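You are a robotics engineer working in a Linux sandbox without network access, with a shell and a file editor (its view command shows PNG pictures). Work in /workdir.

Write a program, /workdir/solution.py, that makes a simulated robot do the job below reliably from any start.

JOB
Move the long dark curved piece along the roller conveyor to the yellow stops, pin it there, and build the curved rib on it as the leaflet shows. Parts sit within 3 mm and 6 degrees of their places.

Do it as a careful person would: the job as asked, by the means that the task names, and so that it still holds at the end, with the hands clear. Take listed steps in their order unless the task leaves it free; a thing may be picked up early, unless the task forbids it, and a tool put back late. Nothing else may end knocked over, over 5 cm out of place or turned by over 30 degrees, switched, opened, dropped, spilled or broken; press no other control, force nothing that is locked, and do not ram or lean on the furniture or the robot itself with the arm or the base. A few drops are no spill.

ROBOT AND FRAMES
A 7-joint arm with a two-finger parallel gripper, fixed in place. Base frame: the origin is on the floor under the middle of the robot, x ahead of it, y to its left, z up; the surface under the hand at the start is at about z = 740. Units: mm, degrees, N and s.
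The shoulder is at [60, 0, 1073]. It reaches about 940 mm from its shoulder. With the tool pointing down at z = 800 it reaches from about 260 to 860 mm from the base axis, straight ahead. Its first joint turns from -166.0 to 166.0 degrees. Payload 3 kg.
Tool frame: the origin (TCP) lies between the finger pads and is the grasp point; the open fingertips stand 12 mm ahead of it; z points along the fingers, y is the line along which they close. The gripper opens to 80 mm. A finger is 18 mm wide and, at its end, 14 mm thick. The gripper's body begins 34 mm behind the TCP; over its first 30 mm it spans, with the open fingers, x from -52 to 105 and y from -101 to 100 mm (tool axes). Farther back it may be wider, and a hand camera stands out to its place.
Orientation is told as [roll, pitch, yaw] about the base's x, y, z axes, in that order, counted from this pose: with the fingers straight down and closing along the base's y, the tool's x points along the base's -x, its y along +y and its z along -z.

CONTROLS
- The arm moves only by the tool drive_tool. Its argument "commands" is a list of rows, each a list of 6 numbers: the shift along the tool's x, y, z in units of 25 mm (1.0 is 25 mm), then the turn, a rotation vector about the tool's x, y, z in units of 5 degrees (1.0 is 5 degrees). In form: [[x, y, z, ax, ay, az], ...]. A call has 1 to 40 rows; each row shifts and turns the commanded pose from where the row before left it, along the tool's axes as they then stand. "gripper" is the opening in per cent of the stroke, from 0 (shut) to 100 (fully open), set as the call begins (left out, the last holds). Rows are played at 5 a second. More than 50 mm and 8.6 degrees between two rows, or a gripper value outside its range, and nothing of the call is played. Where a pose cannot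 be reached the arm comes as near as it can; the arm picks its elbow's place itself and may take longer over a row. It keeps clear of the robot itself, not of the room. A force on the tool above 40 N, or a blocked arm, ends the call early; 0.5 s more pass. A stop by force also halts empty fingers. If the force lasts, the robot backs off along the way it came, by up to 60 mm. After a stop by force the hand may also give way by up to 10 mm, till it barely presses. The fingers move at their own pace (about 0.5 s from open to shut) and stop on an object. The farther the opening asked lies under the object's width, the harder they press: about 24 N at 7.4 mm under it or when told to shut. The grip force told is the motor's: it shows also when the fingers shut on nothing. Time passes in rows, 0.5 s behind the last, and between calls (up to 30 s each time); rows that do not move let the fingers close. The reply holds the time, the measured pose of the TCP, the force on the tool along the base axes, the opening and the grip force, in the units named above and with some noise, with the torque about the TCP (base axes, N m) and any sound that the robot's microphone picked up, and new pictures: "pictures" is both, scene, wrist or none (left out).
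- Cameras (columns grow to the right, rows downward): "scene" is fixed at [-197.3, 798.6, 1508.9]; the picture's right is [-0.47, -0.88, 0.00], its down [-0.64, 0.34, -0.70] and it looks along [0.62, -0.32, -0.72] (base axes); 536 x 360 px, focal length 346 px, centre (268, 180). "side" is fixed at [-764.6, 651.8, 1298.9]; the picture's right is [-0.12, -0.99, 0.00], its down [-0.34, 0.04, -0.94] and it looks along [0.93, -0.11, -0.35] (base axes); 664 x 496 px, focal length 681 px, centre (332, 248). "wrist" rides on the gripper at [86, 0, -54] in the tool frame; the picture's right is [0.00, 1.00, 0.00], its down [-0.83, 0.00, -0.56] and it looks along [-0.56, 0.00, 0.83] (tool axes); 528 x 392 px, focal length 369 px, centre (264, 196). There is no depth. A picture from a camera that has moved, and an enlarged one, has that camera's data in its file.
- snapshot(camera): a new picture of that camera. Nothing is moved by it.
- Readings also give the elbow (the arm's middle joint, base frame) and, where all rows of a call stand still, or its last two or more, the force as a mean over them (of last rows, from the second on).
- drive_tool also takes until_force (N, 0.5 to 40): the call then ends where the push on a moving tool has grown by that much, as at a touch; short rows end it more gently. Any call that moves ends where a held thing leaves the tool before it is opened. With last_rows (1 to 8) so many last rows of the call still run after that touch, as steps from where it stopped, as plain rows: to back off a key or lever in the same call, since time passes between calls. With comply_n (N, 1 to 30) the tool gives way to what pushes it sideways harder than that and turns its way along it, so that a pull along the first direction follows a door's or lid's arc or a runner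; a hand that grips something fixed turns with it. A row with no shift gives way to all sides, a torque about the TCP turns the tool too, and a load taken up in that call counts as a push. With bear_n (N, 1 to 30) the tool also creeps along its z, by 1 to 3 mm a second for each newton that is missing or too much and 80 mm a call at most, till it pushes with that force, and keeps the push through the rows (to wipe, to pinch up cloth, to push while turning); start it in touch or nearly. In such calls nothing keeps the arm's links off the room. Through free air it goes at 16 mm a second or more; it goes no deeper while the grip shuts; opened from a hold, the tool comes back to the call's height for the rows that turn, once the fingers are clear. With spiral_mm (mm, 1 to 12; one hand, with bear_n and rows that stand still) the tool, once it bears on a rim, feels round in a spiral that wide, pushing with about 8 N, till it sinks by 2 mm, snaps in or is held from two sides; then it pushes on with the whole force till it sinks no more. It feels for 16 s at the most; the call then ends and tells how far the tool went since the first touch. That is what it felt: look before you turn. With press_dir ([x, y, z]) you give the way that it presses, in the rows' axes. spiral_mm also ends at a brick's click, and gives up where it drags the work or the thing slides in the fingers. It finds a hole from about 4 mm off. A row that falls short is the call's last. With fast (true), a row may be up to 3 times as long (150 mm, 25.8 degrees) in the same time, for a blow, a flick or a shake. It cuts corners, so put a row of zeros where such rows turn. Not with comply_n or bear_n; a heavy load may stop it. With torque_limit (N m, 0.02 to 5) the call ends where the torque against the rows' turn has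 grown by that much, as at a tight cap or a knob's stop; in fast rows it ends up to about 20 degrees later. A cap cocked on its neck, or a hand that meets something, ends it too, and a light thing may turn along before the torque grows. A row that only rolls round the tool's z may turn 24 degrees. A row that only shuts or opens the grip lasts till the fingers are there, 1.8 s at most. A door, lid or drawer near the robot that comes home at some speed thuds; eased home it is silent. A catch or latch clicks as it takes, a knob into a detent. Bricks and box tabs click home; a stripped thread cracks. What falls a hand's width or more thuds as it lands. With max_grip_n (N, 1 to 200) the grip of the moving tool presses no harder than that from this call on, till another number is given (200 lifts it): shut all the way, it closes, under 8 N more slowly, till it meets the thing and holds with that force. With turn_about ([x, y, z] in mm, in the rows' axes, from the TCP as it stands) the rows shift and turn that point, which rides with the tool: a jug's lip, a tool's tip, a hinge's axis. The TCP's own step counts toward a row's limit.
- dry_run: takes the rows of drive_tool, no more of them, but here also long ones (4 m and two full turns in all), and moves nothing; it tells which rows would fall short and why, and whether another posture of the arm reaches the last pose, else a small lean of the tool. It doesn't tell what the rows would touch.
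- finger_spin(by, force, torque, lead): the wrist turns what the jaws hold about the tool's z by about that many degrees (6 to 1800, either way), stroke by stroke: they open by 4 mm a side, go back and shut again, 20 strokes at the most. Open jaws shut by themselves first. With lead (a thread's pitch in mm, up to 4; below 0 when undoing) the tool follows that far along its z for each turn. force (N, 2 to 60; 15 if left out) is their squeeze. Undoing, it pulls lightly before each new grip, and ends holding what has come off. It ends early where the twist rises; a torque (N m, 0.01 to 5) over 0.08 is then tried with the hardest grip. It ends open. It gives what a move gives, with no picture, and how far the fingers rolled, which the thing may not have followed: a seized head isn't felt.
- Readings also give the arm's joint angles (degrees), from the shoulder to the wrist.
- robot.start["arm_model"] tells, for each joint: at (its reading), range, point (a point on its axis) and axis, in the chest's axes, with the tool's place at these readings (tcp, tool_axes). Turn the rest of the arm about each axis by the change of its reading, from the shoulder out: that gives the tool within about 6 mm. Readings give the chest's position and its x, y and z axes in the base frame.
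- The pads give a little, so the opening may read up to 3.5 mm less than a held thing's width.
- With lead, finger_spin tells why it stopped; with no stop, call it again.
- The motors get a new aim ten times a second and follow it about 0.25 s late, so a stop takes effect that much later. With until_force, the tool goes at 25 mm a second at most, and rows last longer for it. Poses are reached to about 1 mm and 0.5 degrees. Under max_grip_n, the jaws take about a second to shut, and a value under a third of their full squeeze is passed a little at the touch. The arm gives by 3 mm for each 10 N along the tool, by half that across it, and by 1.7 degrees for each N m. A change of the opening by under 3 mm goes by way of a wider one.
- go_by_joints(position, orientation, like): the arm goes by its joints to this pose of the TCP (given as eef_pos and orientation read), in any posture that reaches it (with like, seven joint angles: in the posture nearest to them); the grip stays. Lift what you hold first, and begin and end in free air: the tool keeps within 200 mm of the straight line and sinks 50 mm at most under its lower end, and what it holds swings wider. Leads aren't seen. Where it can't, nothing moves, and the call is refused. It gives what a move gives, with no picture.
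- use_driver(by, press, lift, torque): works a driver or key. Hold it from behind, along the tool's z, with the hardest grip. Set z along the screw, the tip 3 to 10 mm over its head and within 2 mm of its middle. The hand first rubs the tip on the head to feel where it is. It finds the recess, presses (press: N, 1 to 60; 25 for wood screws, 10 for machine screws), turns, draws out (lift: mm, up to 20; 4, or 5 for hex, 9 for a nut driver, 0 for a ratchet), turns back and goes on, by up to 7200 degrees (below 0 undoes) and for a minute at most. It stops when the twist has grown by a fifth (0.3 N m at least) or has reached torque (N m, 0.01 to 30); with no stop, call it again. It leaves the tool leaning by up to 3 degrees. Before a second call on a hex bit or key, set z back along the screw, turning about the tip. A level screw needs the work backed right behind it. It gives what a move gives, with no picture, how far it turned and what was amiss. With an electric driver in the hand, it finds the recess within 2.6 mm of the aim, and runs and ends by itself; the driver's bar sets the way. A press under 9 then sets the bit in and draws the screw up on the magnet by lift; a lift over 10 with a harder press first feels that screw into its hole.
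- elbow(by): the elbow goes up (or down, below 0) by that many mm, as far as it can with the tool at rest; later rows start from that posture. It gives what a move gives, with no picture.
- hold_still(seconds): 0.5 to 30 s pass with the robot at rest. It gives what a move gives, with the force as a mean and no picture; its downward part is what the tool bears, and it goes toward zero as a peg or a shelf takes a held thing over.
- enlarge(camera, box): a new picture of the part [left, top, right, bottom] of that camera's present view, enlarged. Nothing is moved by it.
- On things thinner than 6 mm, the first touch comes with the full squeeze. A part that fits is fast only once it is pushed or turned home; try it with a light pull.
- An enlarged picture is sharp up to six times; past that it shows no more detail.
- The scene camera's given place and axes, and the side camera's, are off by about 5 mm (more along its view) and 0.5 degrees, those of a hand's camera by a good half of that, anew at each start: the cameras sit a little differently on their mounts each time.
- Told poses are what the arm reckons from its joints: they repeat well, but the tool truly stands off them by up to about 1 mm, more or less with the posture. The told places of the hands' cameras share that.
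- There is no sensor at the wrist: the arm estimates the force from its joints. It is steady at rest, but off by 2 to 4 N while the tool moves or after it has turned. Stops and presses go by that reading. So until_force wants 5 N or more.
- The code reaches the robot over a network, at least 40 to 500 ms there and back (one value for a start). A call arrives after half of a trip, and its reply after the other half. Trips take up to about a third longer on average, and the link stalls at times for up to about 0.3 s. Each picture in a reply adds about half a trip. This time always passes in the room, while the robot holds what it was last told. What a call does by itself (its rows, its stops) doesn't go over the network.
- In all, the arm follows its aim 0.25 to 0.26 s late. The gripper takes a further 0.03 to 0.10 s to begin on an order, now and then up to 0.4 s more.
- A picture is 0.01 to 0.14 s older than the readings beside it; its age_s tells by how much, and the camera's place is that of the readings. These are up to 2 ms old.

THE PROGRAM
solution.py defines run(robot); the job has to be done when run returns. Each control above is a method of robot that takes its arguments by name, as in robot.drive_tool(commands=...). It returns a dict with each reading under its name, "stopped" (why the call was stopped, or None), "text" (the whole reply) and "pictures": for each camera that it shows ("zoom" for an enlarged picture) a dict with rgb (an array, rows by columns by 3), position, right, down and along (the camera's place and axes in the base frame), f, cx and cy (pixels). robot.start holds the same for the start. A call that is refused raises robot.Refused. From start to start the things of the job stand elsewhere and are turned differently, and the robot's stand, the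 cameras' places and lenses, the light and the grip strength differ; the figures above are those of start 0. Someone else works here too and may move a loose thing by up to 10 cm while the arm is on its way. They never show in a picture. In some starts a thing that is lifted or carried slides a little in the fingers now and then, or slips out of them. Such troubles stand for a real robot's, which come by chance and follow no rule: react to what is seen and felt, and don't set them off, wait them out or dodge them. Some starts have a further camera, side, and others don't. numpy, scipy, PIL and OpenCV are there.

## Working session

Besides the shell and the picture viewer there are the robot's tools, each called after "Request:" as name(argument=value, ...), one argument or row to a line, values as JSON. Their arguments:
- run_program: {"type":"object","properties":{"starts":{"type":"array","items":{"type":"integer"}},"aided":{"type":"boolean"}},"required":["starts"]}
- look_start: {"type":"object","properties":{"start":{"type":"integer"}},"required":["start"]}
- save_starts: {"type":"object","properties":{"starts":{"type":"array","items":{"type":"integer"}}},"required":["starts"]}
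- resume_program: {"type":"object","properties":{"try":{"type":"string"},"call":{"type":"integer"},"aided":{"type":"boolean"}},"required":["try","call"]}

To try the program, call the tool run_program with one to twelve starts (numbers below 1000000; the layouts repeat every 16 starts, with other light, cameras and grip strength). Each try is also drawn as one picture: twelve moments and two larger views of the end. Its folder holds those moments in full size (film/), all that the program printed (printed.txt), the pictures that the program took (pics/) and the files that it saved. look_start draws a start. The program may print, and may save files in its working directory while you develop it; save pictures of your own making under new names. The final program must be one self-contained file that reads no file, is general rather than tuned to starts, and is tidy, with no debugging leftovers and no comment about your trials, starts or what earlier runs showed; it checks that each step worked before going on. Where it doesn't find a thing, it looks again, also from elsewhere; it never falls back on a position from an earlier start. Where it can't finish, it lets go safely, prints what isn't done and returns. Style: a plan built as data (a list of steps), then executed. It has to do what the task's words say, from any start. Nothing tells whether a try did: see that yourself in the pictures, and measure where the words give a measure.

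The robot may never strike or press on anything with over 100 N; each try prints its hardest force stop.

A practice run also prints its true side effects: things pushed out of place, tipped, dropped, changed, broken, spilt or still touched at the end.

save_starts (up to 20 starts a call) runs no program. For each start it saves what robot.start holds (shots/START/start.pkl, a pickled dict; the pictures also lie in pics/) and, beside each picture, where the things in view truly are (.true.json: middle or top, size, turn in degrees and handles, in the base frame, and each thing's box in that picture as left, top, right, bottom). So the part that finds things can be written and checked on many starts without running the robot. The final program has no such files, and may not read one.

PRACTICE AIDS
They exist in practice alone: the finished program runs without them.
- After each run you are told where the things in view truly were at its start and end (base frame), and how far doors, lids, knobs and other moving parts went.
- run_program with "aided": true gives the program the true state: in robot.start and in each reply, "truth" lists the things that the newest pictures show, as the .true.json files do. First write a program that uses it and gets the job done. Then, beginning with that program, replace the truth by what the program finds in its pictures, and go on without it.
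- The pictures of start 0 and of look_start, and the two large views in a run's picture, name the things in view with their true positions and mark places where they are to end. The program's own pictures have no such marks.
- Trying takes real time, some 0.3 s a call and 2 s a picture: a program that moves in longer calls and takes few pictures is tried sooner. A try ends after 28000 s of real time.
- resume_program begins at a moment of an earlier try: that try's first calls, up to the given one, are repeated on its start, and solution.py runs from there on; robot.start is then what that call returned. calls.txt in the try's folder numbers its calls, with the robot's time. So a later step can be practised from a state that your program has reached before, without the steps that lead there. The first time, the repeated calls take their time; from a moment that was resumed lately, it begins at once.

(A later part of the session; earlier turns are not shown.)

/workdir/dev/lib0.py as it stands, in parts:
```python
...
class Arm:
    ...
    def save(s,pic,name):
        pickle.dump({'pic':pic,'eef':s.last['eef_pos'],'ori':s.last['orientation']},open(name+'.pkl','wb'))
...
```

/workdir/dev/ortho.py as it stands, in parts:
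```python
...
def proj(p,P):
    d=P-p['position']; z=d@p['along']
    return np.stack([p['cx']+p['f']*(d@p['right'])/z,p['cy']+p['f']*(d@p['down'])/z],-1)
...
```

View /workdir/t.png

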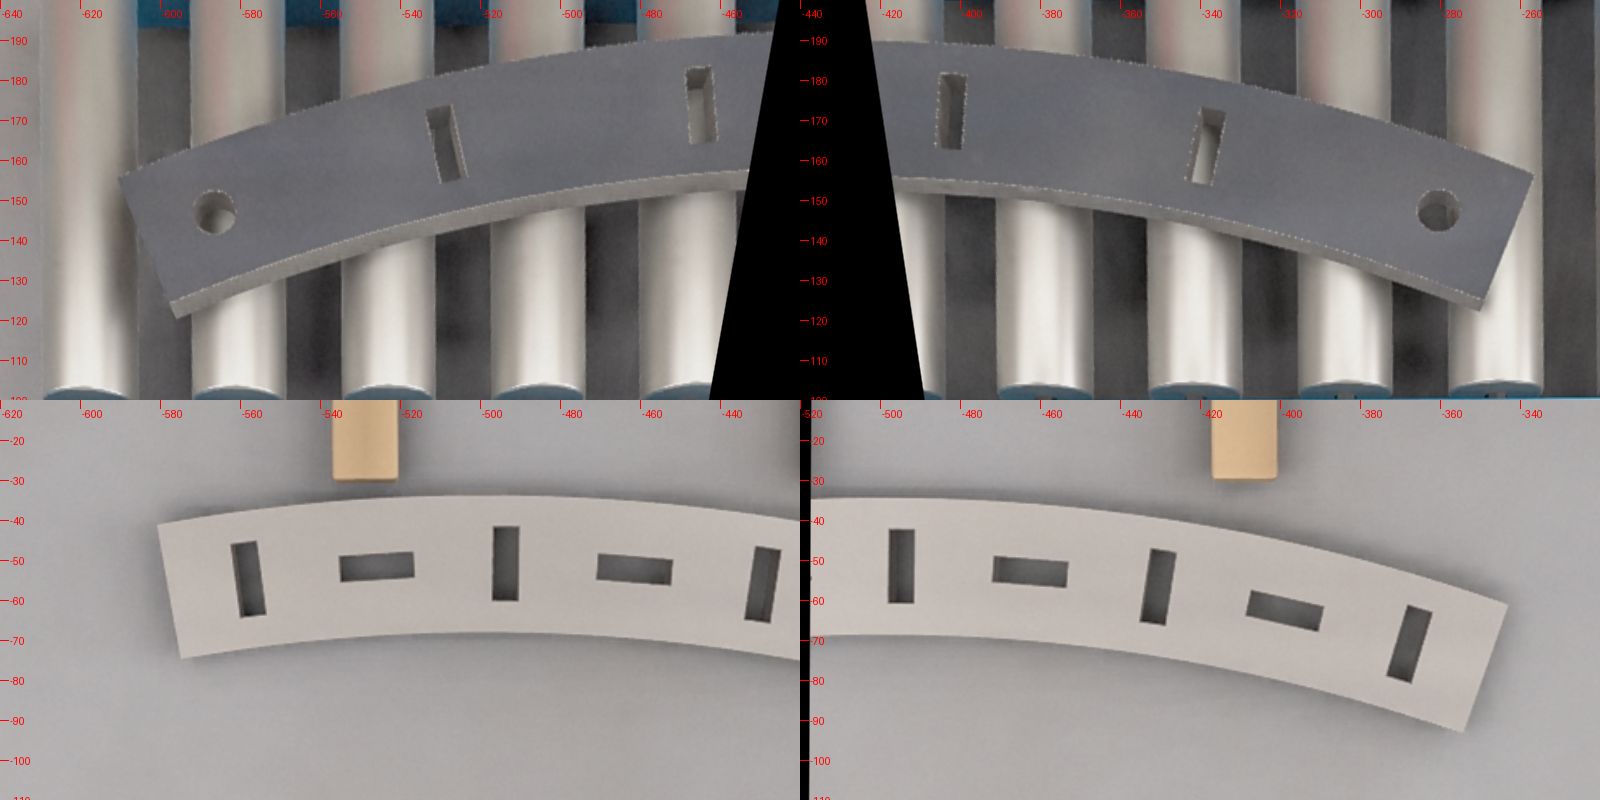

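```bash
cd /workdir/dev; cat > p1_geometry.py <<'EOF'
"""Builds the curved rib: slides the long piece to the stops, pins it, then fits webs, strip, lugs and eye.

Units are mm, degrees and N. A pose is a 4 x 4 matrix in the base frame unless its name says otherwise.
"""
import copy
import itertools
from dataclasses import dataclass

import cv2
import numpy as np
from scipy import ndimage
from scipy.spatial.transform import Rotation


# ---------------------------------------------------------------- poses

def turn(x=0.0, y=0.0, z=0.0):
    """The pose that turns by a rotation vector."""
    pose = np.eye(4)
    pose[:3, :3] = cv2.Rodrigues(np.radians(np.array([x, y, z], float)))[0]
    return pose


def shift(x=0.0, y=0.0, z=0.0):
    pose = np.eye(4)
    pose[:3, 3] = x, y, z
    return pose


def twist(six):
    return shift(*six[:3]) @ turn(*six[3:])


def untwist(pose):
    return np.r_[pose[:3, 3], Rotation.from_matrix(pose[:3, :3]).as_rotvec(degrees=True)]


def inverse(pose):
    result = np.eye(4)
    result[:3, :3] = pose[:3, :3].T
    result[:3, 3] = -pose[:3, :3].T @ pose[:3, 3]
    return result


def apply(pose, points):
    return np.asarray(points, float) @ pose[:3, :3].T + pose[:3, 3]


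def unit(vectors):
    return vectors / np.maximum(np.linalg.norm(vectors, axis=-1, keepdims=True), 1e-9)


def heading(vector):
    return np.degrees(np.arctan2(vector[1], vector[0]))


def angle_between(a, b):
    return np.degrees(np.arccos(np.clip(unit(a) @ unit(b), -1, 1)))


def apart(a, b):
    """Distance and angle between two poses."""
    six = untwist(inverse(a) @ b)
    return np.linalg.norm(six[:3]), np.linalg.norm(six[3:])


# ---------------------------------------------------------------- shapes

def rectangle(width, height, at=np.eye(4)):
    corners = np.array([[-1, -1, 0], [1, -1, 0], [1, 1, 0], [-1, 1, 0]]) * [width / 2, height / 2, 0]
    return apply(at, corners)[:, :2]


def arc(radius, start, end, x=0.0, y=0.0, count=25):
    angles = np.radians(np.linspace(start, end, count))
    return np.c_[x + radius * np.cos(angles), y + radius * np.sin(angles)]


def circle(radius, x=0.0, y=0.0):
    return arc(radius, 0, 360, x, y, 37)[:-1]


class Prism:
    """An outline with holes, drawn out along z. It knows its edges and what it hides.

    `edges` names the edges that are sharp enough to be looked for: top rim, bottom rim, sides.
    """
    CELL = 0.25

    def __init__(self, outline, low, high, holes=(), edges="tbs", spacing=1.5):
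        self.low, self.high = low, high
        self.outline = np.asarray(outline, float)
        self.corner = self.outline.min(0) - 1
        self.far_corner = self.outline.max(0) + 1
        self.mask = np.zeros(np.ceil((self.far_corner - self.corner) / self.CELL).astype(int)[::-1], np.uint8)
        rows = [np.zeros((0, 13))]
        for index, loop in enumerate([self.outline] + [hole[::-1] for hole in holes]):
            cells = np.round(((loop - self.corner) / self.CELL - 0.5) * 16).astype(np.int32)
            cv2.fillPoly(self.mask, [cells], int(index == 0), shift=4)
            rows += self.loop_edges(loop, edges, spacing)
        self.mask = cv2.erode(self.mask, np.ones((3, 3), np.uint8))
        self.edges = np.vstack(rows)

    def loop_edges(self, loop, edges, spacing):
        """Rows of point, tangent, the normals of both faces, and 1 where the faces meet smoothly."""
        rows = []
        steps = np.roll(loop, -1, 0) - loop
        normals = unit(np.c_[steps[:, 1], -steps[:, 0], np.zeros(len(loop))])
        heights = np.arange(self.low + 1.2, self.high - 1.1, min(spacing, 1.5))
        for start, step, normal, before in zip(loop, steps, normals, np.roll(normals, 1, 0)):
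            count = max(1, int(np.linalg.norm(step) / spacing))
            along = start + np.outer((np.arange(count) + 0.5) / count, step)
            for letter, z, face in (("t", self.high, 1), ("b", self.low, -1)):
                if letter in edges:
                    rest = np.r_[z, unit(step), 0, normal, 0, 0, face, 0]
                    rows.append(np.c_[along, np.tile(rest, (count, 1))])
            if "s" in edges and len(heights):
                rest = np.r_[0, 0, 1, normal, before, normal @ before > 0.8]
                rows.append(np.c_[np.tile(start, (len(heights), 1)), heights, np.tile(rest, (len(heights), 1))])
        return rows

    def hides(self, eye, points):
        """Which of the points the prism hides from the eye (both in its own frame)."""
        rays = eye - points
        rays[np.abs(rays) < 1e-6] = 1e-6
        first = (np.r_[self.corner, self.low + 0.1] - points) / rays
        second = (np.r_[self.far_corner, self.high - 0.1] - points) / rays
        enter = np.maximum(np.minimum(first, second).max(1), 0.7 / np.linalg.norm(rays, axis=1))
        leave = np.minimum(np.maximum(first, second).min(1), 1)
        crossing = np.flatnonzero(leave > enter)
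        shares = enter[crossing, None] + (leave - enter)[crossing, None] * np.linspace(0, 1, 16)
        spots = points[crossing, None, :2] + shares[..., None] * rays[crossing, None, :2]
        cells = np.clip(((spots - self.corner) / self.CELL).astype(int), 0, np.array(self.mask.shape[::-1]) - 1)
        hidden = np.zeros(len(points), bool)
        hidden[crossing] = self.mask[cells[..., 1], cells[..., 0]].any(1)
        return hidden

    def gap(self, points):
        """About how far the points are from the prism; below zero inside it."""
        if not hasattr(self, "field"):
            solid = np.pad(self.mask[::2, ::2], 80)
            self.field = (ndimage.distance_transform_edt(solid == 0) - ndimage.distance_transform_edt(solid)) / 2 - 0.5
        cells = ((points[:, :2] - self.corner) / (2 * self.CELL) + 80).astype(int)
        cells = np.clip(cells, 0, np.array(self.field.shape[::-1]) - 1)
        flat = self.field[cells[:, 1], cells[:, 0]]
        steep = np.maximum(self.low - points[:, 2], points[:, 2] - self.high)
        return np.where((flat > 0) & (steep > 0), np.hypot(flat, steep), np.maximum(flat, steep))


def block(x0, x1, y0, y1, z0, z1, edges="", spacing=3.0):
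    return Prism([[x0, y0], [x1, y0], [x1, y1], [x0, y1]], z0, z1, edges=edges, spacing=spacing)
EOF
cat > p3_vision.py <<'EOF'


# ---------------------------------------------------------------- pictures

class View:
    """A picture with its camera. `mount` is the correction of the told camera pose, in the camera's axes."""

    def __init__(self, picture, mount=np.eye(4), tool=None, width=None):
        self.told = np.eye(4)
        self.told[:3] = np.array([picture[key] for key in ("right", "down", "along", "position")], float).T
        self.told[:3, :3] = Rotation.from_matrix(self.told[:3, :3]).as_matrix()
        self.pose = self.told @ mount
        self.f, self.centre = picture["f"], np.array([picture["cx"], picture["cy"]])
        self.rgb = cv2.GaussianBlur(np.asarray(picture["rgb"], np.float32), (0, 0), 0.7)
        self.size = np.array(self.rgb.shape[1::-1])
        self.tone = 40 * np.log(self.rgb + 25)
        self.tool, self.width = tool, width

    def project(self, points, pose=None):
        local = apply(inverse(self.pose if pose is None else pose), points)
        return self.centre + self.f * local[..., :2] / np.maximum(local[..., 2:], 1.0)

    def on_level(self, pixels, z):
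        """Where the rays through these pixels meet a level plane."""
        pixels = np.asarray(pixels, float)
        rays = np.concatenate([(pixels - self.centre) / self.f, np.ones(pixels.shape[:-1] + (1,))], -1)
        rays = rays @ self.pose[:3, :3].T
        return self.pose[:3, 3] + rays * (z - self.pose[2, 3]) / np.minimum(rays[..., 2:], -1e-3)

    def shows(self, pixels, margin=3):
        return ((pixels > margin) & (pixels < self.size - margin)).all(-1)

    def read(self, image, pixels):
        """The image's values at a two-dimensional array of pixels."""
        return cv2.remap(image, (pixels - 0.5).astype(np.float32), None, cv2.INTER_LINEAR,
                         borderMode=cv2.BORDER_REPLICATE)


def hidden_from(view, points, others):
    hidden = np.zeros(len(points), bool)
    for shape, pose in others:
        back = inverse(pose)
        eye, local = apply(back, view.pose[:3, 3]), apply(back, points)
        for prism in shape:
            hidden |= prism.hides(eye, local)
    return hidden


def visible_edges(view, shape, pose, others=()):
    """Points and tangents, in the shape's frame, of the edges that the view should show."""
    edges = np.vstack([prism.edges for prism in shape])
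    sight = apply(inverse(pose), view.pose[:3, 3]) - edges[:, :3]
    first, second = (sight * edges[:, 6:9]).sum(1) > 0, (sight * edges[:, 9:12]).sum(1) > 0
    edges = edges[np.where(edges[:, 12] > 0, first ^ second, first | second)]
    edges = edges[view.shows(view.project(apply(pose, edges[:, :3])))]
    edges = edges[~hidden_from(view, apply(pose, edges[:, :3]), [(shape, pose)] + list(others))]
    return edges[:, :3], edges[:, 3:6]


def edge_normals(view, points, tangents):
    pixels = view.project(points)
    along = unit(view.project(points + 0.2 * tangents) - pixels)
    return pixels, along[..., ::-1] * [1, -1]


def match_edges(view, points, tangents, reach):
    """For each model point, the picture's edge across it within `reach` pixels: pixel, normal and weight."""
    pixels, normals = edge_normals(view, points, tangents)
    steps = np.arange(-np.ceil(reach) - 1.5, np.ceil(reach) + 1.6, 0.5)
    line = pixels[:, None] + steps[None, :, None] * normals[:, None]
    along = normals[:, None, ::-1] * [1, -1]
    profile = sum(view.read(view.tone, line + k * along) for k in (-1.2, 0, 1.2)) / 3
    slope = np.linalg.norm(profile[:, 2:] - profile[:, :-2], axis=2)
    before, here, after = slope[:, :-2], slope[:, 1:-1], slope[:, 2:]
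    steps = steps[2:-2]
    peaks = (here >= before) & (here > after) & (here > 1.2)
    merit = peaks * np.sqrt(np.minimum(here, 12)) * np.exp(-0.5 * (steps / (0.6 * reach)) ** 2)
    best = np.arange(len(points)), merit.argmax(1)
    bend = np.minimum(before[best] - 2 * here[best] + after[best], -1e-6)
    offset = steps[best[1]] + np.clip(0.25 * (before[best] - after[best]) / bend, -0.5, 0.5)
    return pixels + offset[:, None] * normals, normals, peaks[best] * np.minimum(here[best] / 5, 1)


def solve_edges(arrange, spread, reaches):
    """Finds the unknowns that lay the models' edges on the pictures' edges.

    arrange(unknowns) lists (view, camera pose, shape, pose, others); `spread` is how far each unknown may be
    from zero. Gives the unknowns, the share of edge points that found their edge, and the number of points.
    """
    spread = np.asarray(spread, float)
    free = np.flatnonzero(spread > 0)
    unknowns = np.zeros(len(spread))
    errors = weights = np.zeros(0)
    for reach in reaches:
        matches = []
        for view, camera, shape, pose, others in arrange(unknowns):
            view.pose = camera
            points, tangents = visible_edges(view, shape, pose, others)
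            if len(points):
                matches.append((points,) + match_edges(view, apply(pose, points), tangents @ pose[:3, :3].T, reach))
            else:
                matches.append((points, np.zeros((0, 2)), np.zeros((0, 2)), np.zeros(0)))
        weights = np.concatenate([match[3] for match in matches])
        if len(weights) < 10:
            return unknowns, 0.0, len(weights)

        def residuals(values):
            return np.concatenate([((view.project(apply(pose, points), camera) - found) * normals).sum(1)
                                   for (view, camera, _, pose, _), (points, found, normals, _)
                                   in zip(arrange(values), matches)])

        errors = residuals(unknowns)
        slopes = np.array([residuals(unknowns + 0.01 * np.eye(len(spread))[k]) - errors for k in free]).T / 0.01
        for scale in (0.6, 0.35, 0.2, 0.2):
            trust = weights / (1 + (errors / max(scale * reach, 0.4)) ** 2) ** 2 / max(1.0, reach / 2) ** 2
            step = np.linalg.solve((slopes.T * trust) @ slopes + np.diag(spread[free] ** -2),
                                   -(slopes.T * trust) @ errors - unknowns[free] / spread[free] ** 2)
            unknowns[free] += step
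            errors = errors + slopes @ step
    return unknowns, float(np.mean((weights > 0) & (np.abs(errors) < 0.9))), len(weights)
EOF
cat > devlib.py <<'EOF'
import pickle,os
from PIL import Image, ImageDraw
_d=os.path.dirname(os.path.abspath(__file__))
for _f in ('p1_geometry.py','p2_drawing.py','p3_vision.py'):
    if os.path.exists(_d+'/'+_f): exec(open(_d+'/'+_f).read())
def load(f,mount=np.eye(4)): return View(pickle.load(open(f,'rb'))['pic'],mount)
def overlay(view,items,scale=2,gamma=.7):
    im=Image.fromarray((255*(view.rgb/255)**gamma).astype(np.uint8)).resize(tuple(int(x*scale) for x in view.size),Image.BICUBIC); dr=ImageDraw.Draw(im)
    for shape,pose,others in items:
        p,t=visible_edges(view,shape,pose,others)
        for q in view.project(apply(pose,p))*scale: dr.rectangle([q[0]-1,q[1]-1,q[0],q[1]],fill=(255,0,255))
    return im
def sheet(ims,cols,out='/workdir/t.png'):
    w=max(i.width for i in ims); h=max(i.height for i in ims)
    W=Image.new('RGB',(w*cols,h*((len(ims)+cols-1)//cols)))
    for k,i in enumerate(ims): W.paste(i,((k%cols)*w,(k//cols)*h))
    W.save(out)
def bundle(build,x0,spread,reaches,verbose=True):
    """build(x)-> list of (view,camera,shape,pose,others); shapes may change with x (same topology)."""
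    from scipy.optimize import least_squares
    x=np.array(x0,float); x0=x.copy(); spread=np.array(spread,float)
    for reach in reaches:
        M=[]
        for view,cam,shape,pose,others in build(x):
            view.pose=cam
            E=np.vstack([p.edges for p in shape]); p,t=visible_edges(view,shape,pose,others)
            from scipy.spatial import cKDTree
            if len(p)==0: M.append(None); continue
            idx=cKDTree(E[:,:6]).query(np.c_[p,t])[1]
            M.append((idx,len(E))+match_edges(view,apply(pose,p),t@pose[:3,:3].T,reach))
        def res(x):
            out=[]
            for (view,cam,shape,pose,_),m in zip(build(x),M):
                if m is None: continue
                E=np.vstack([p.edges for p in shape])
                if len(E)!=m[1]: return None
                out.append(((view.project(apply(pose,E[m[0],:3]),cam)-m[2])*m[3]).sum(1))
            return np.concatenate(out)
        w=np.concatenate([m[4] for m in M if m]); e=res(x); J=[]
        for k in range(len(x)):
            for h in (1e-3,-1e-3):
                r=res(x+h*np.eye(len(x))[k])
                if r is not None: J.append((r-e)/h); break
        J=np.array(J).T
        for sc in (.6,.35,.2,.2):
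            tr=w/(1+(e/max(sc*reach,.4))**2)**2
            H=(J.T*tr)@J+np.diag(spread**-2); st=np.linalg.solve(H,-(J.T*tr)@e-(x-x0)/spread**2); x+=st; e=e+J@st
    if verbose: print('n',len(e),'support',np.mean((w>0)&(abs(e)<.9)).round(3),'med',np.median(abs(e[w>0])).round(3))
    return x
EOF
cat > m1.py <<'EOF'
from devlib import *
np.set_printoptions(precision=2,suppress=True,linewidth=150)
V=[load(f'../runs/005_start0/c{k}.pkl') for k in range(11)]
O=shift(523,311,788)@turn(z=-45)
def fixture(g):
    hx,rh,sx,sy,ex,ey,rs,hs,px,py0,py1=g
    sh=[Prism(circle(rh,s*hx,0),-1,0,edges='b') for s in (-1,1)]
    sh=[Prism([[-px,py0],[px,py0],[px,py1],[-px,py1]],-5,0,holes=[circle(rh,s*hx,0) for s in(-1,1)],edges='t',spacing=4)]
    sh+=[Prism(circle(rs,x,y),0,hs,edges='bst') for x,y in((-sx,sy),(sx,sy),(ex,ey))]
    return sh
g0=[153.5,5.3,130,31.5,177,-9.7,5,8,190,-55,58]
def build(x):
    sh=fixture(x[10:]); T=O@twist(np.r_[x[6:9],0,0,x[9]])
    return [(v,v.told@twist(x[:6]),sh,T,[]) for v in V]
x=np.r_[np.zeros(6),-4,159,0,0,g0]
sheet([overlay(v,[(s,p,o)],1) for v,c,s,p,o in build(x)],4)
EOF
python3 m1.py
```

```text
(no output)
```

View /workdir/t.png

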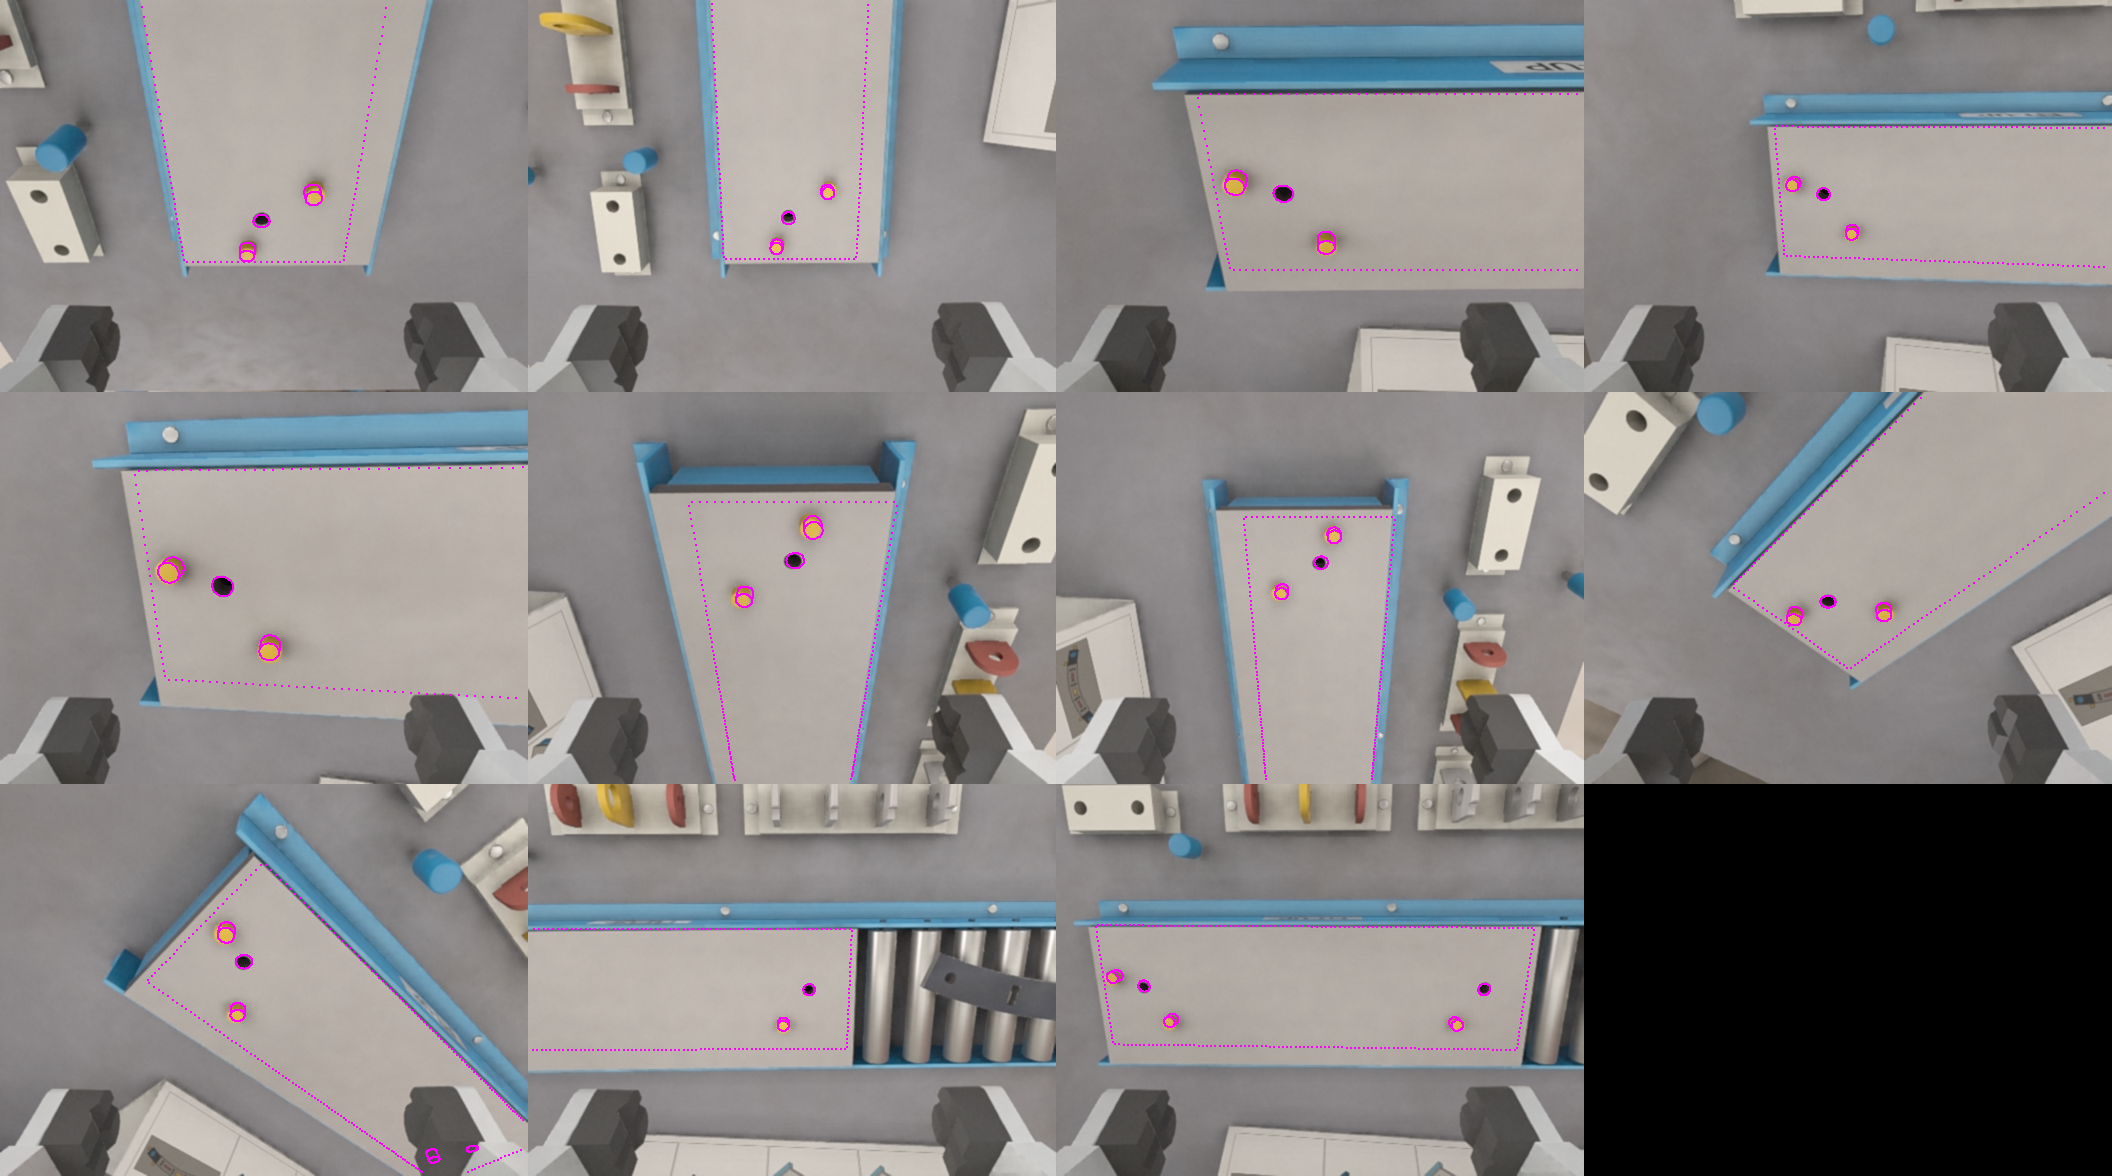

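```bash
cd /workdir/dev; python3 - <<'EOF'
s=open('m1.py').read()
s=s[:s.index("g0=")].replace("holes=[circle(rh,s*hx,0) for s in(-1,1)],edges='t',spacing=4)","holes=[circle(rh,s*hx,0) for s in(-1,1)],edges='t',spacing=7.1)").replace("edges='bst'","edges='bs'")
s+='''
g0=[153.5,5.3,130,31.5,177,-9.7,5,8,196,-55,75]
def build(x):
    sh=fixture(x[10:]); T=O@twist(np.r_[x[6:9],0,0,x[9]])
    return [(v,v.told@twist(x[:6]),sh,T,[]) for v in V]
x=np.r_[np.zeros(6),-4,159,0,0,g0]
x=bundle(build,x,np.r_[[3]*3,[.4]*3,5,5,3,1,[2]*11],[6,4,3,2,1.5])
print(x[:6],x[6:10],x[10:])
np.save('cal0.npy',x)
sh=fixture(x[10:]); T=O@twist(np.r_[x[6:9],0,0,x[9]])
for v in V:
    r=solve_edges(lambda u:[(v,v.told@twist(x[:6]),sh,T@twist(u),[])],[1,1,1,0,0,.5],[2,1.5,1.5]); print(r[0],round(r[1],2),r[2])
ims=[]
for v in (V[2],V[4],V[5]):
    im=overlay(v,[(sh,T,[])],4); c=v.project(apply(T,[160,10,0]))*4; ims.append(im.crop((c[0]-300,c[1]-250,c[0]+300,c[1]+250)))
sheet(ims,3)
'''
open('m1.py','w').write(s)
EOF
time python3 m1.py
```

```text
n 2051 support 0.936 med 0.187
[0.63 1.88 1.18 0.06 0.08 0.5 ] [ -4.8  159.95   1.21  -0.08] [153.06   4.75 130.12  32.39 177.08  -9.47   5.54   8.   195.11 -54.59  75.94]
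[ 0.05  0.16 -0.01  0.    0.   -0.03] 1.0 150
[ 0.14  0.04 -0.34  0.    0.   -0.03] 1.0 160
[-0.03 -0.03  0.03  0.    0.    0.  ] 0.99 162
[ 0.07 -0.17  0.02  0.    0.    0.01] 0.89 179
[-0.24  0.03  0.32  0.    0.   -0.03] 0.9 155
[-0.1  -0.03 -0.24  0.    0.    0.03] 1.0 183
[-0.22  0.02 -0.21  0.    0.    0.01] 1.0 184
[-0.17 -0.3   0.42  0.    0.   -0.  ] 0.91 156
[ 0.26 -0.26  0.9   0.    0.    0.01] 0.77 267
[ 0.11 -0.02  0.1   0.    0.   -0.05] 0.97 161
[-0.05  0.01 -0.09  0.    0.    0.  ] 0.99 293
real	0m1.857s
user	0m1.934s
sys	0m0.096s
```

View /workdir/t.png

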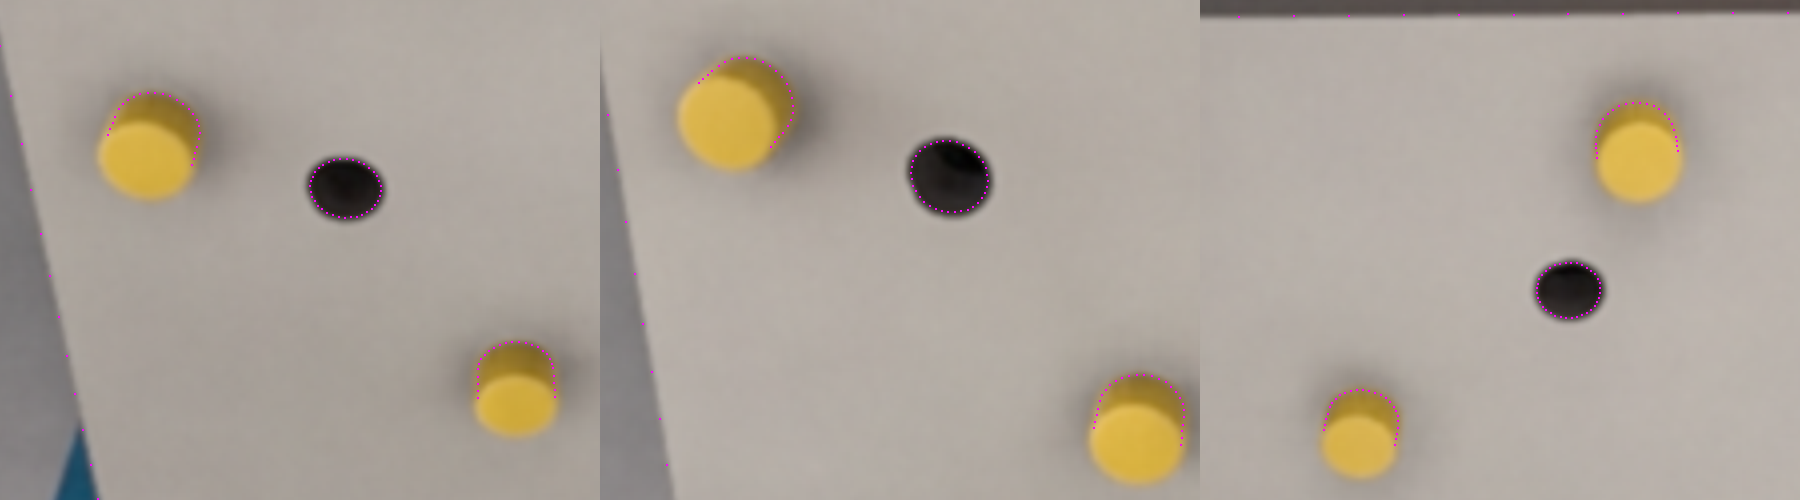

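```bash
cd /workdir/dev; python3 - <<'EOF'
s=open('p3_vision.py').read()
s=s.replace("        self.tone = 40 * np.log(self.rgb + 25)\n","")
s=s.replace("view.read(view.tone,","view.read(view.rgb,")
s=s.replace("""    peaks = (here >= before) & (here > after) & (here > 1.2)
    merit = peaks * np.sqrt(np.minimum(here, 12))""","""    contrast = 40 * here / (profile[:, 2:-2].mean(2) + 25)
    peaks = (here >= before) & (here > after) & (contrast > 1.2)
    merit = peaks * np.sqrt(np.minimum(contrast, 12))""")
s=s.replace("np.minimum(here[best] / 5, 1)","np.minimum(contrast[best] / 5, 1)")
open('p3_vision.py','w').write(s)
s=open('m1.py').read().replace("edges='bs'","edges='bst'")
s=s[:s.index("for v in V:\n    r=")]
s+='''
M=twist(x[:6])
def band(R,w,a,holes):
    o=np.vstack([arc(R+w/2,90-a,90+a,0,-R,61),arc(R-w/2,90+a,90-a,0,-R,61)])
    return Prism(o,0,8,holes,spacing=2.3)
def on(R,a): return shift(0,-R,0)@turn(z=-a)@shift(0,R,0)
def long(g):
    R,w,a,ah,rh,a1,a2,sw,sl=g
    return [band(R,w,a,[circle(rh,*on(R,s*ah)[:2,3]) for s in(-1,1)]+[rectangle(sw,sl,on(R,b)) for b in(-a2,-a1,a1,a2)])]
def strip(g):
    R,w,a,a1,a2,a3,sw,sl,tw,tl=g
    return [band(R,w,a,[rectangle(tl,tw,on(R,b)) for b in(-a3,0,a3)]+[rectangle(sw,sl,on(R,b)) for b in(-a2,-a1,a1,a2)])]
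ims=[]
V=[load(f'../runs/005_start0/long{k}.pkl',M) for k in range(3)]
def build(x):
    sh=long(x[4:]); T=O@twist(np.r_[x[:3],0,0,x[3]])
    return [(v,v.pose,sh,T,[]) for v in V]
y=bundle(build,np.r_[-435,174.5,1,0,450,34,22.3,19.9,5.3,4.1,12.3,6.6,18.6],[3,3,1,1,10,1,.3,.3,.5,.2,.2,.5,.5],[7,5,4,3,2,1.5,1.5]); print(y)
ims+=[overlay(v,[(s,p,o)],1.5,.5) for v,c,s,p,o in build(y)][:2]
V=[load(f'../runs/005_start0/strip{k}.pkl',M) for k in range(2)]
def build(x):
    sh=strip(x[4:]); T=O@twist(np.r_[x[:3],0,0,x[3]])
    return [(v,v.pose,sh,T,[]) for v in V]
y=bundle(build,np.r_[-463,-52,-47,-5,450,34,14.8,4.1,12.3,8.2,6.6,18.6,6.6,18.6],[3,3,1,1,10,1,.3,.3,.3,.3,.5,.5,.5,.5],[7,5,4,3,2,1.5,1.5]); print(y)
sheet(ims,2)
'''
open('m1.py','w').write(s)
EOF
time python3 m1.py
```

```text
n 2879 support 0.937 med 0.148
[0.78 1.7  1.12 0.02 0.05 0.5 ] [ -4.58 159.94   1.2   -0.09] [152.87   5.12 129.95  32.28 176.93  -9.54   5.67   7.61 194.81 -54.48  75.94]
n 934 support 0.896 med 0.375
[-434.49  174.64    2.16   -0.01  449.17   33.71   22.28   19.87    5.07    4.09   12.23    6.29   18.38]
n 633 support 0.886 med 0.228
[-463.08  -50.96  -46.25   -5.06  445.76   33.87   14.87    4.11   12.31    8.2     6.57   18.83    6.7    18.56]
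real	0m5.104s
user	0m5.755s
sys	0m0.060s
```

View /workdir/t.png

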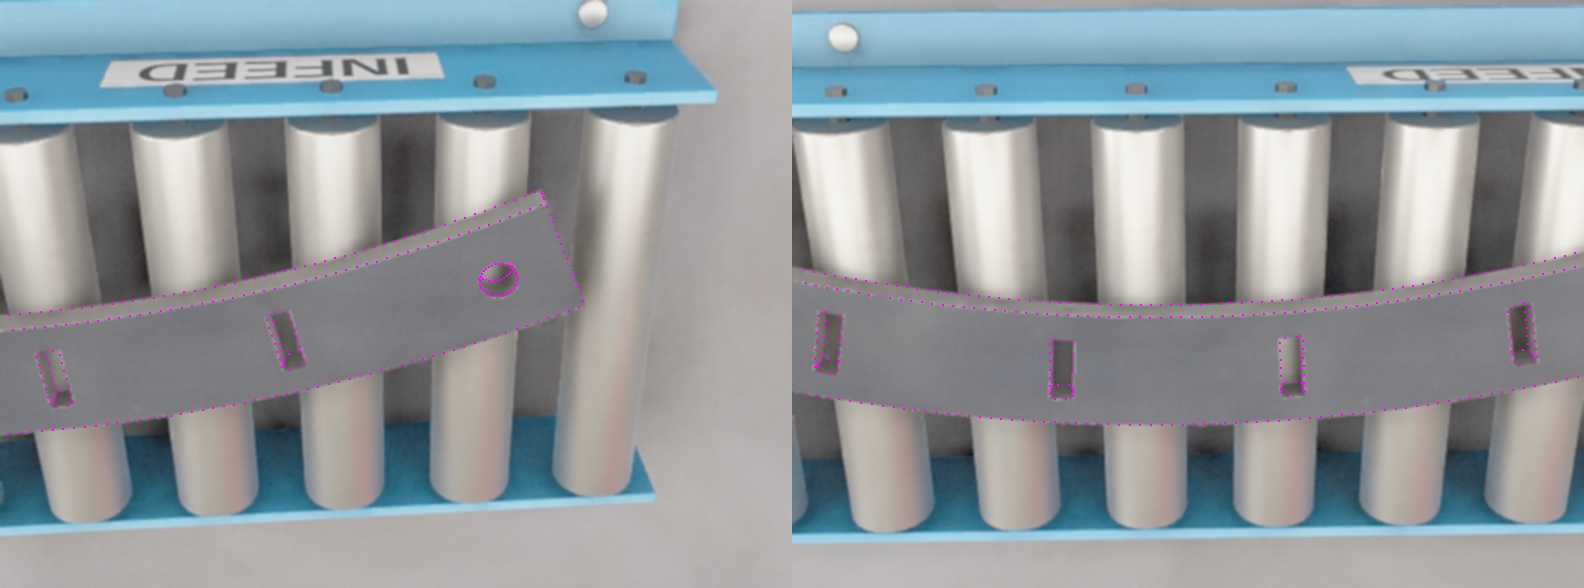

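```bash
cd /workdir/dev; cat > m2.py <<'EOF'
from devlib import *
np.set_printoptions(precision=2,suppress=True,linewidth=150)
M=twist(np.load('cal0.npy')[:6]); O=shift(523,311,751)@turn(z=-45)
UP=turn(z=90)@turn(x=90)
ims=[]
def web(g):
    w,h,tw,th,r,cy,t=g
    return [Prism([[-w,0],[w,0],[w,h],[tw,h],[tw,h+th],[-tw,h+th],[-tw,h],[-w,h]],-t,t,[circle(r,0,cy)],spacing=1.9)]
def lug(g):
    w,h,r,cy,t=g
    return [Prism(np.vstack([[[-w,0],[w,0]],arc(w,0,180,0,h)]),-t,t,[circle(r,0,cy)],spacing=1.9)]
V=[load(f'../runs/006_start0/web{k}.pkl',M) for k in range(3)]
def build(x):
    sh=web(x[9:]); T=[O@shift(*x[3*k:3*k+3])@UP for k in range(3)]
    return [(v,v.pose,sh,T[k],[]) for v,k in ((V[0],0),(V[1],1),(V[2],0),(V[2],2))]
y=bundle(build,np.r_[-131,0,1,-269,0,1,-177,0,1,17,40,9,6.5,7,20,3],[2,2,1]*3+[.5,2,.5,1,1,2,.3],[9,6,4,3,2,1.5,1.5]); print(y)
ims+=[overlay(v,[(s,p,o)],1) for v,c,s,p,o in build(y)][:3]
V=[load(f'../runs/006_start0/lug{k}.pkl',M) for k in range(3)]
for name,u,g,vs in (('lug',46,[17,16,5,16,3],(0,2)),('eye',0,[17,34,10,34,3],(1,2))):
    def build(x):
        sh=lug(x[6:]); T=[O@shift(*x[3*k:3*k+3])@UP for k in range(2)]
        return [(V[vs[k]],V[vs[k]].pose,sh,T[k if u else 0],[]) for k in range(2)]
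    y=bundle(build,np.r_[-u,0,1,u,0,1,g],[2,2,.3]*2+[.5,2,1,2,.3],[9,6,4,3,2,1.5,1.5]); print(name,y)
    ims+=[overlay(v,[(s,p,o)],1) for v,c,s,p,o in build(y)][:1]
v=load('../runs/006_start0/pin0.pkl',M)
def pin(g):
    r,h0,h1,rs=g
    return [Prism(circle(r),h0,h1,edges='tbs',spacing=1.4),Prism(circle(rs),6,h0,edges='s',spacing=1.4)]
def build(x): return [(v,v.pose,pin(x[2:]),O@shift(x[0],x[1],-10),[])]
y=bundle(build,[117.3,-70.7,9,22,47.5,5],[.5,.5,1,3,1,.5],[12,9,6,4,3,2,1.5,1.5]); print(y)
ims+=[overlay(v,[(s,p,o)],1) for v,c,s,p,o in build(y)]
sheet(ims,3)
EOF
python3 m2.py
python3 - <<'EOF'
import sys; sys.path.insert(0,'/workdir/dev')
from devlib import *
import glob
np.set_printoptions(precision=4,suppress=True,linewidth=150)
R0=np.diag([-1.,1,-1]); L=[]
for f in sorted(glob.glob('/workdir/runs/00[356]_start0/*.pkl')):
    d=pickle.load(open(f,'rb'))
    if 'hand' in f: continue
    T=np.eye(4); T[:3,:3]=Rotation.from_euler('xyz',d['ori'],degrees=True).as_matrix()@R0; T[:3,3]=d['eef']
    L.append(untwist(inverse(T)@View(d['pic']).told))
L=np.array(L); print(np.median(L,0),1.48*np.median(abs(L-np.median(L,0)),0)); print(twist(np.median(L,0)))
EOF
```

```text
n 614 support 0.721 med 0.365
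[-130.58    0.7     1.37 -268.61    0.91    1.22 -176.61    1.5     1.     17.01   39.73    9.07    6.48    7.08   19.81    2.99]
n 256 support 0.906 med 0.218
lug [-46.69   0.61   1.03  46.32   1.23   0.97  16.82  17.     5.6   17.1    2.89]
n 299 support 0.736 med 0.288
eye [ 0.43  0.4   0.96  0.    0.    1.   17.   33.83 10.11 33.91  2.95]
n 100 support 0.84 med 0.235
[117.48 -70.75   9.43  20.29  47.44   4.82]
[ 86.0784   0.0264 -54.1929 -26.8408 -26.7839  87.0553] [0.1689 0.2551 0.2069 0.0545 0.0449 0.0363]
[[  0.0004  -0.8268  -0.5626  86.0784]
 [  1.       0.0001   0.0007   0.0264]
 [ -0.0005  -0.5626   0.8268 -54.1929]
 [  0.       0.       0.       1.    ]]
```

View /workdir/t.png

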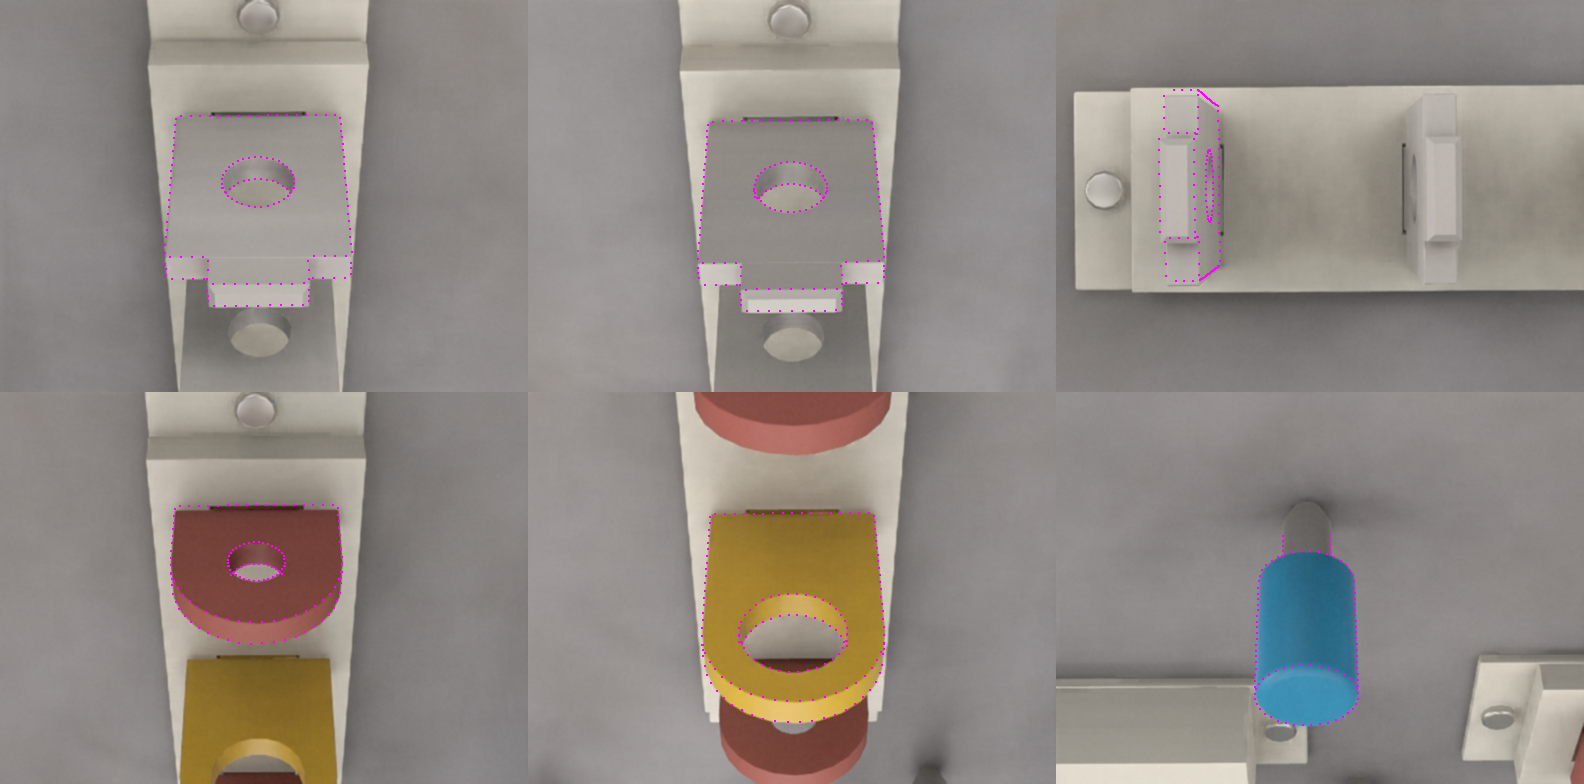

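```bash
cd /workdir/dev; cat > m3.py <<'EOF'
from devlib import *
np.set_printoptions(precision=2,suppress=True,linewidth=150)
M=twist(np.load('cal0.npy')[:6])
MOUNT=np.array([[0,-.8268,-.5625,86.08],[1,0,0,0],[0,-.5625,.8268,-54.2],[0,0,0,1]])
ims=[]
for g in (100,50,20,0):
    d=pickle.load(open(f'../runs/006_start0/fing{g}.pkl','rb')); v=View(d['pic']); print(d['eef'],v.told[:3,3]); v.pose=MOUNT@M; w=g*.4
    v.rgb=d['pic']['rgb'].astype('f')
    sh=[block(-9,9,w,w+14,-6,12,'tbs',1),block(-9,9,-w-14,-w,-6,12,'tbs',1)]
    im=overlay(v,[(sh,np.eye(4),[])],5,.45); c=v.project([0,-w-5,6])*5
    ims.append(im.crop((c[0]-330,1450,c[0]+(330 if g>20 else 570),1960)))
sheet(ims,2)
EOF
python3 m3.py
```

```text
[524.1, 452.2, 1000.3] [ 463.1  391.2 1054.2]
[524.1, 452.2, 1000.3] [ 463.1  391.3 1054.2]
[524.1, 452.2, 1000.2] [ 463.1  391.2 1054.2]
[524.2, 452.2, 1000.3] [ 463.1  391.2 1054.2]
```

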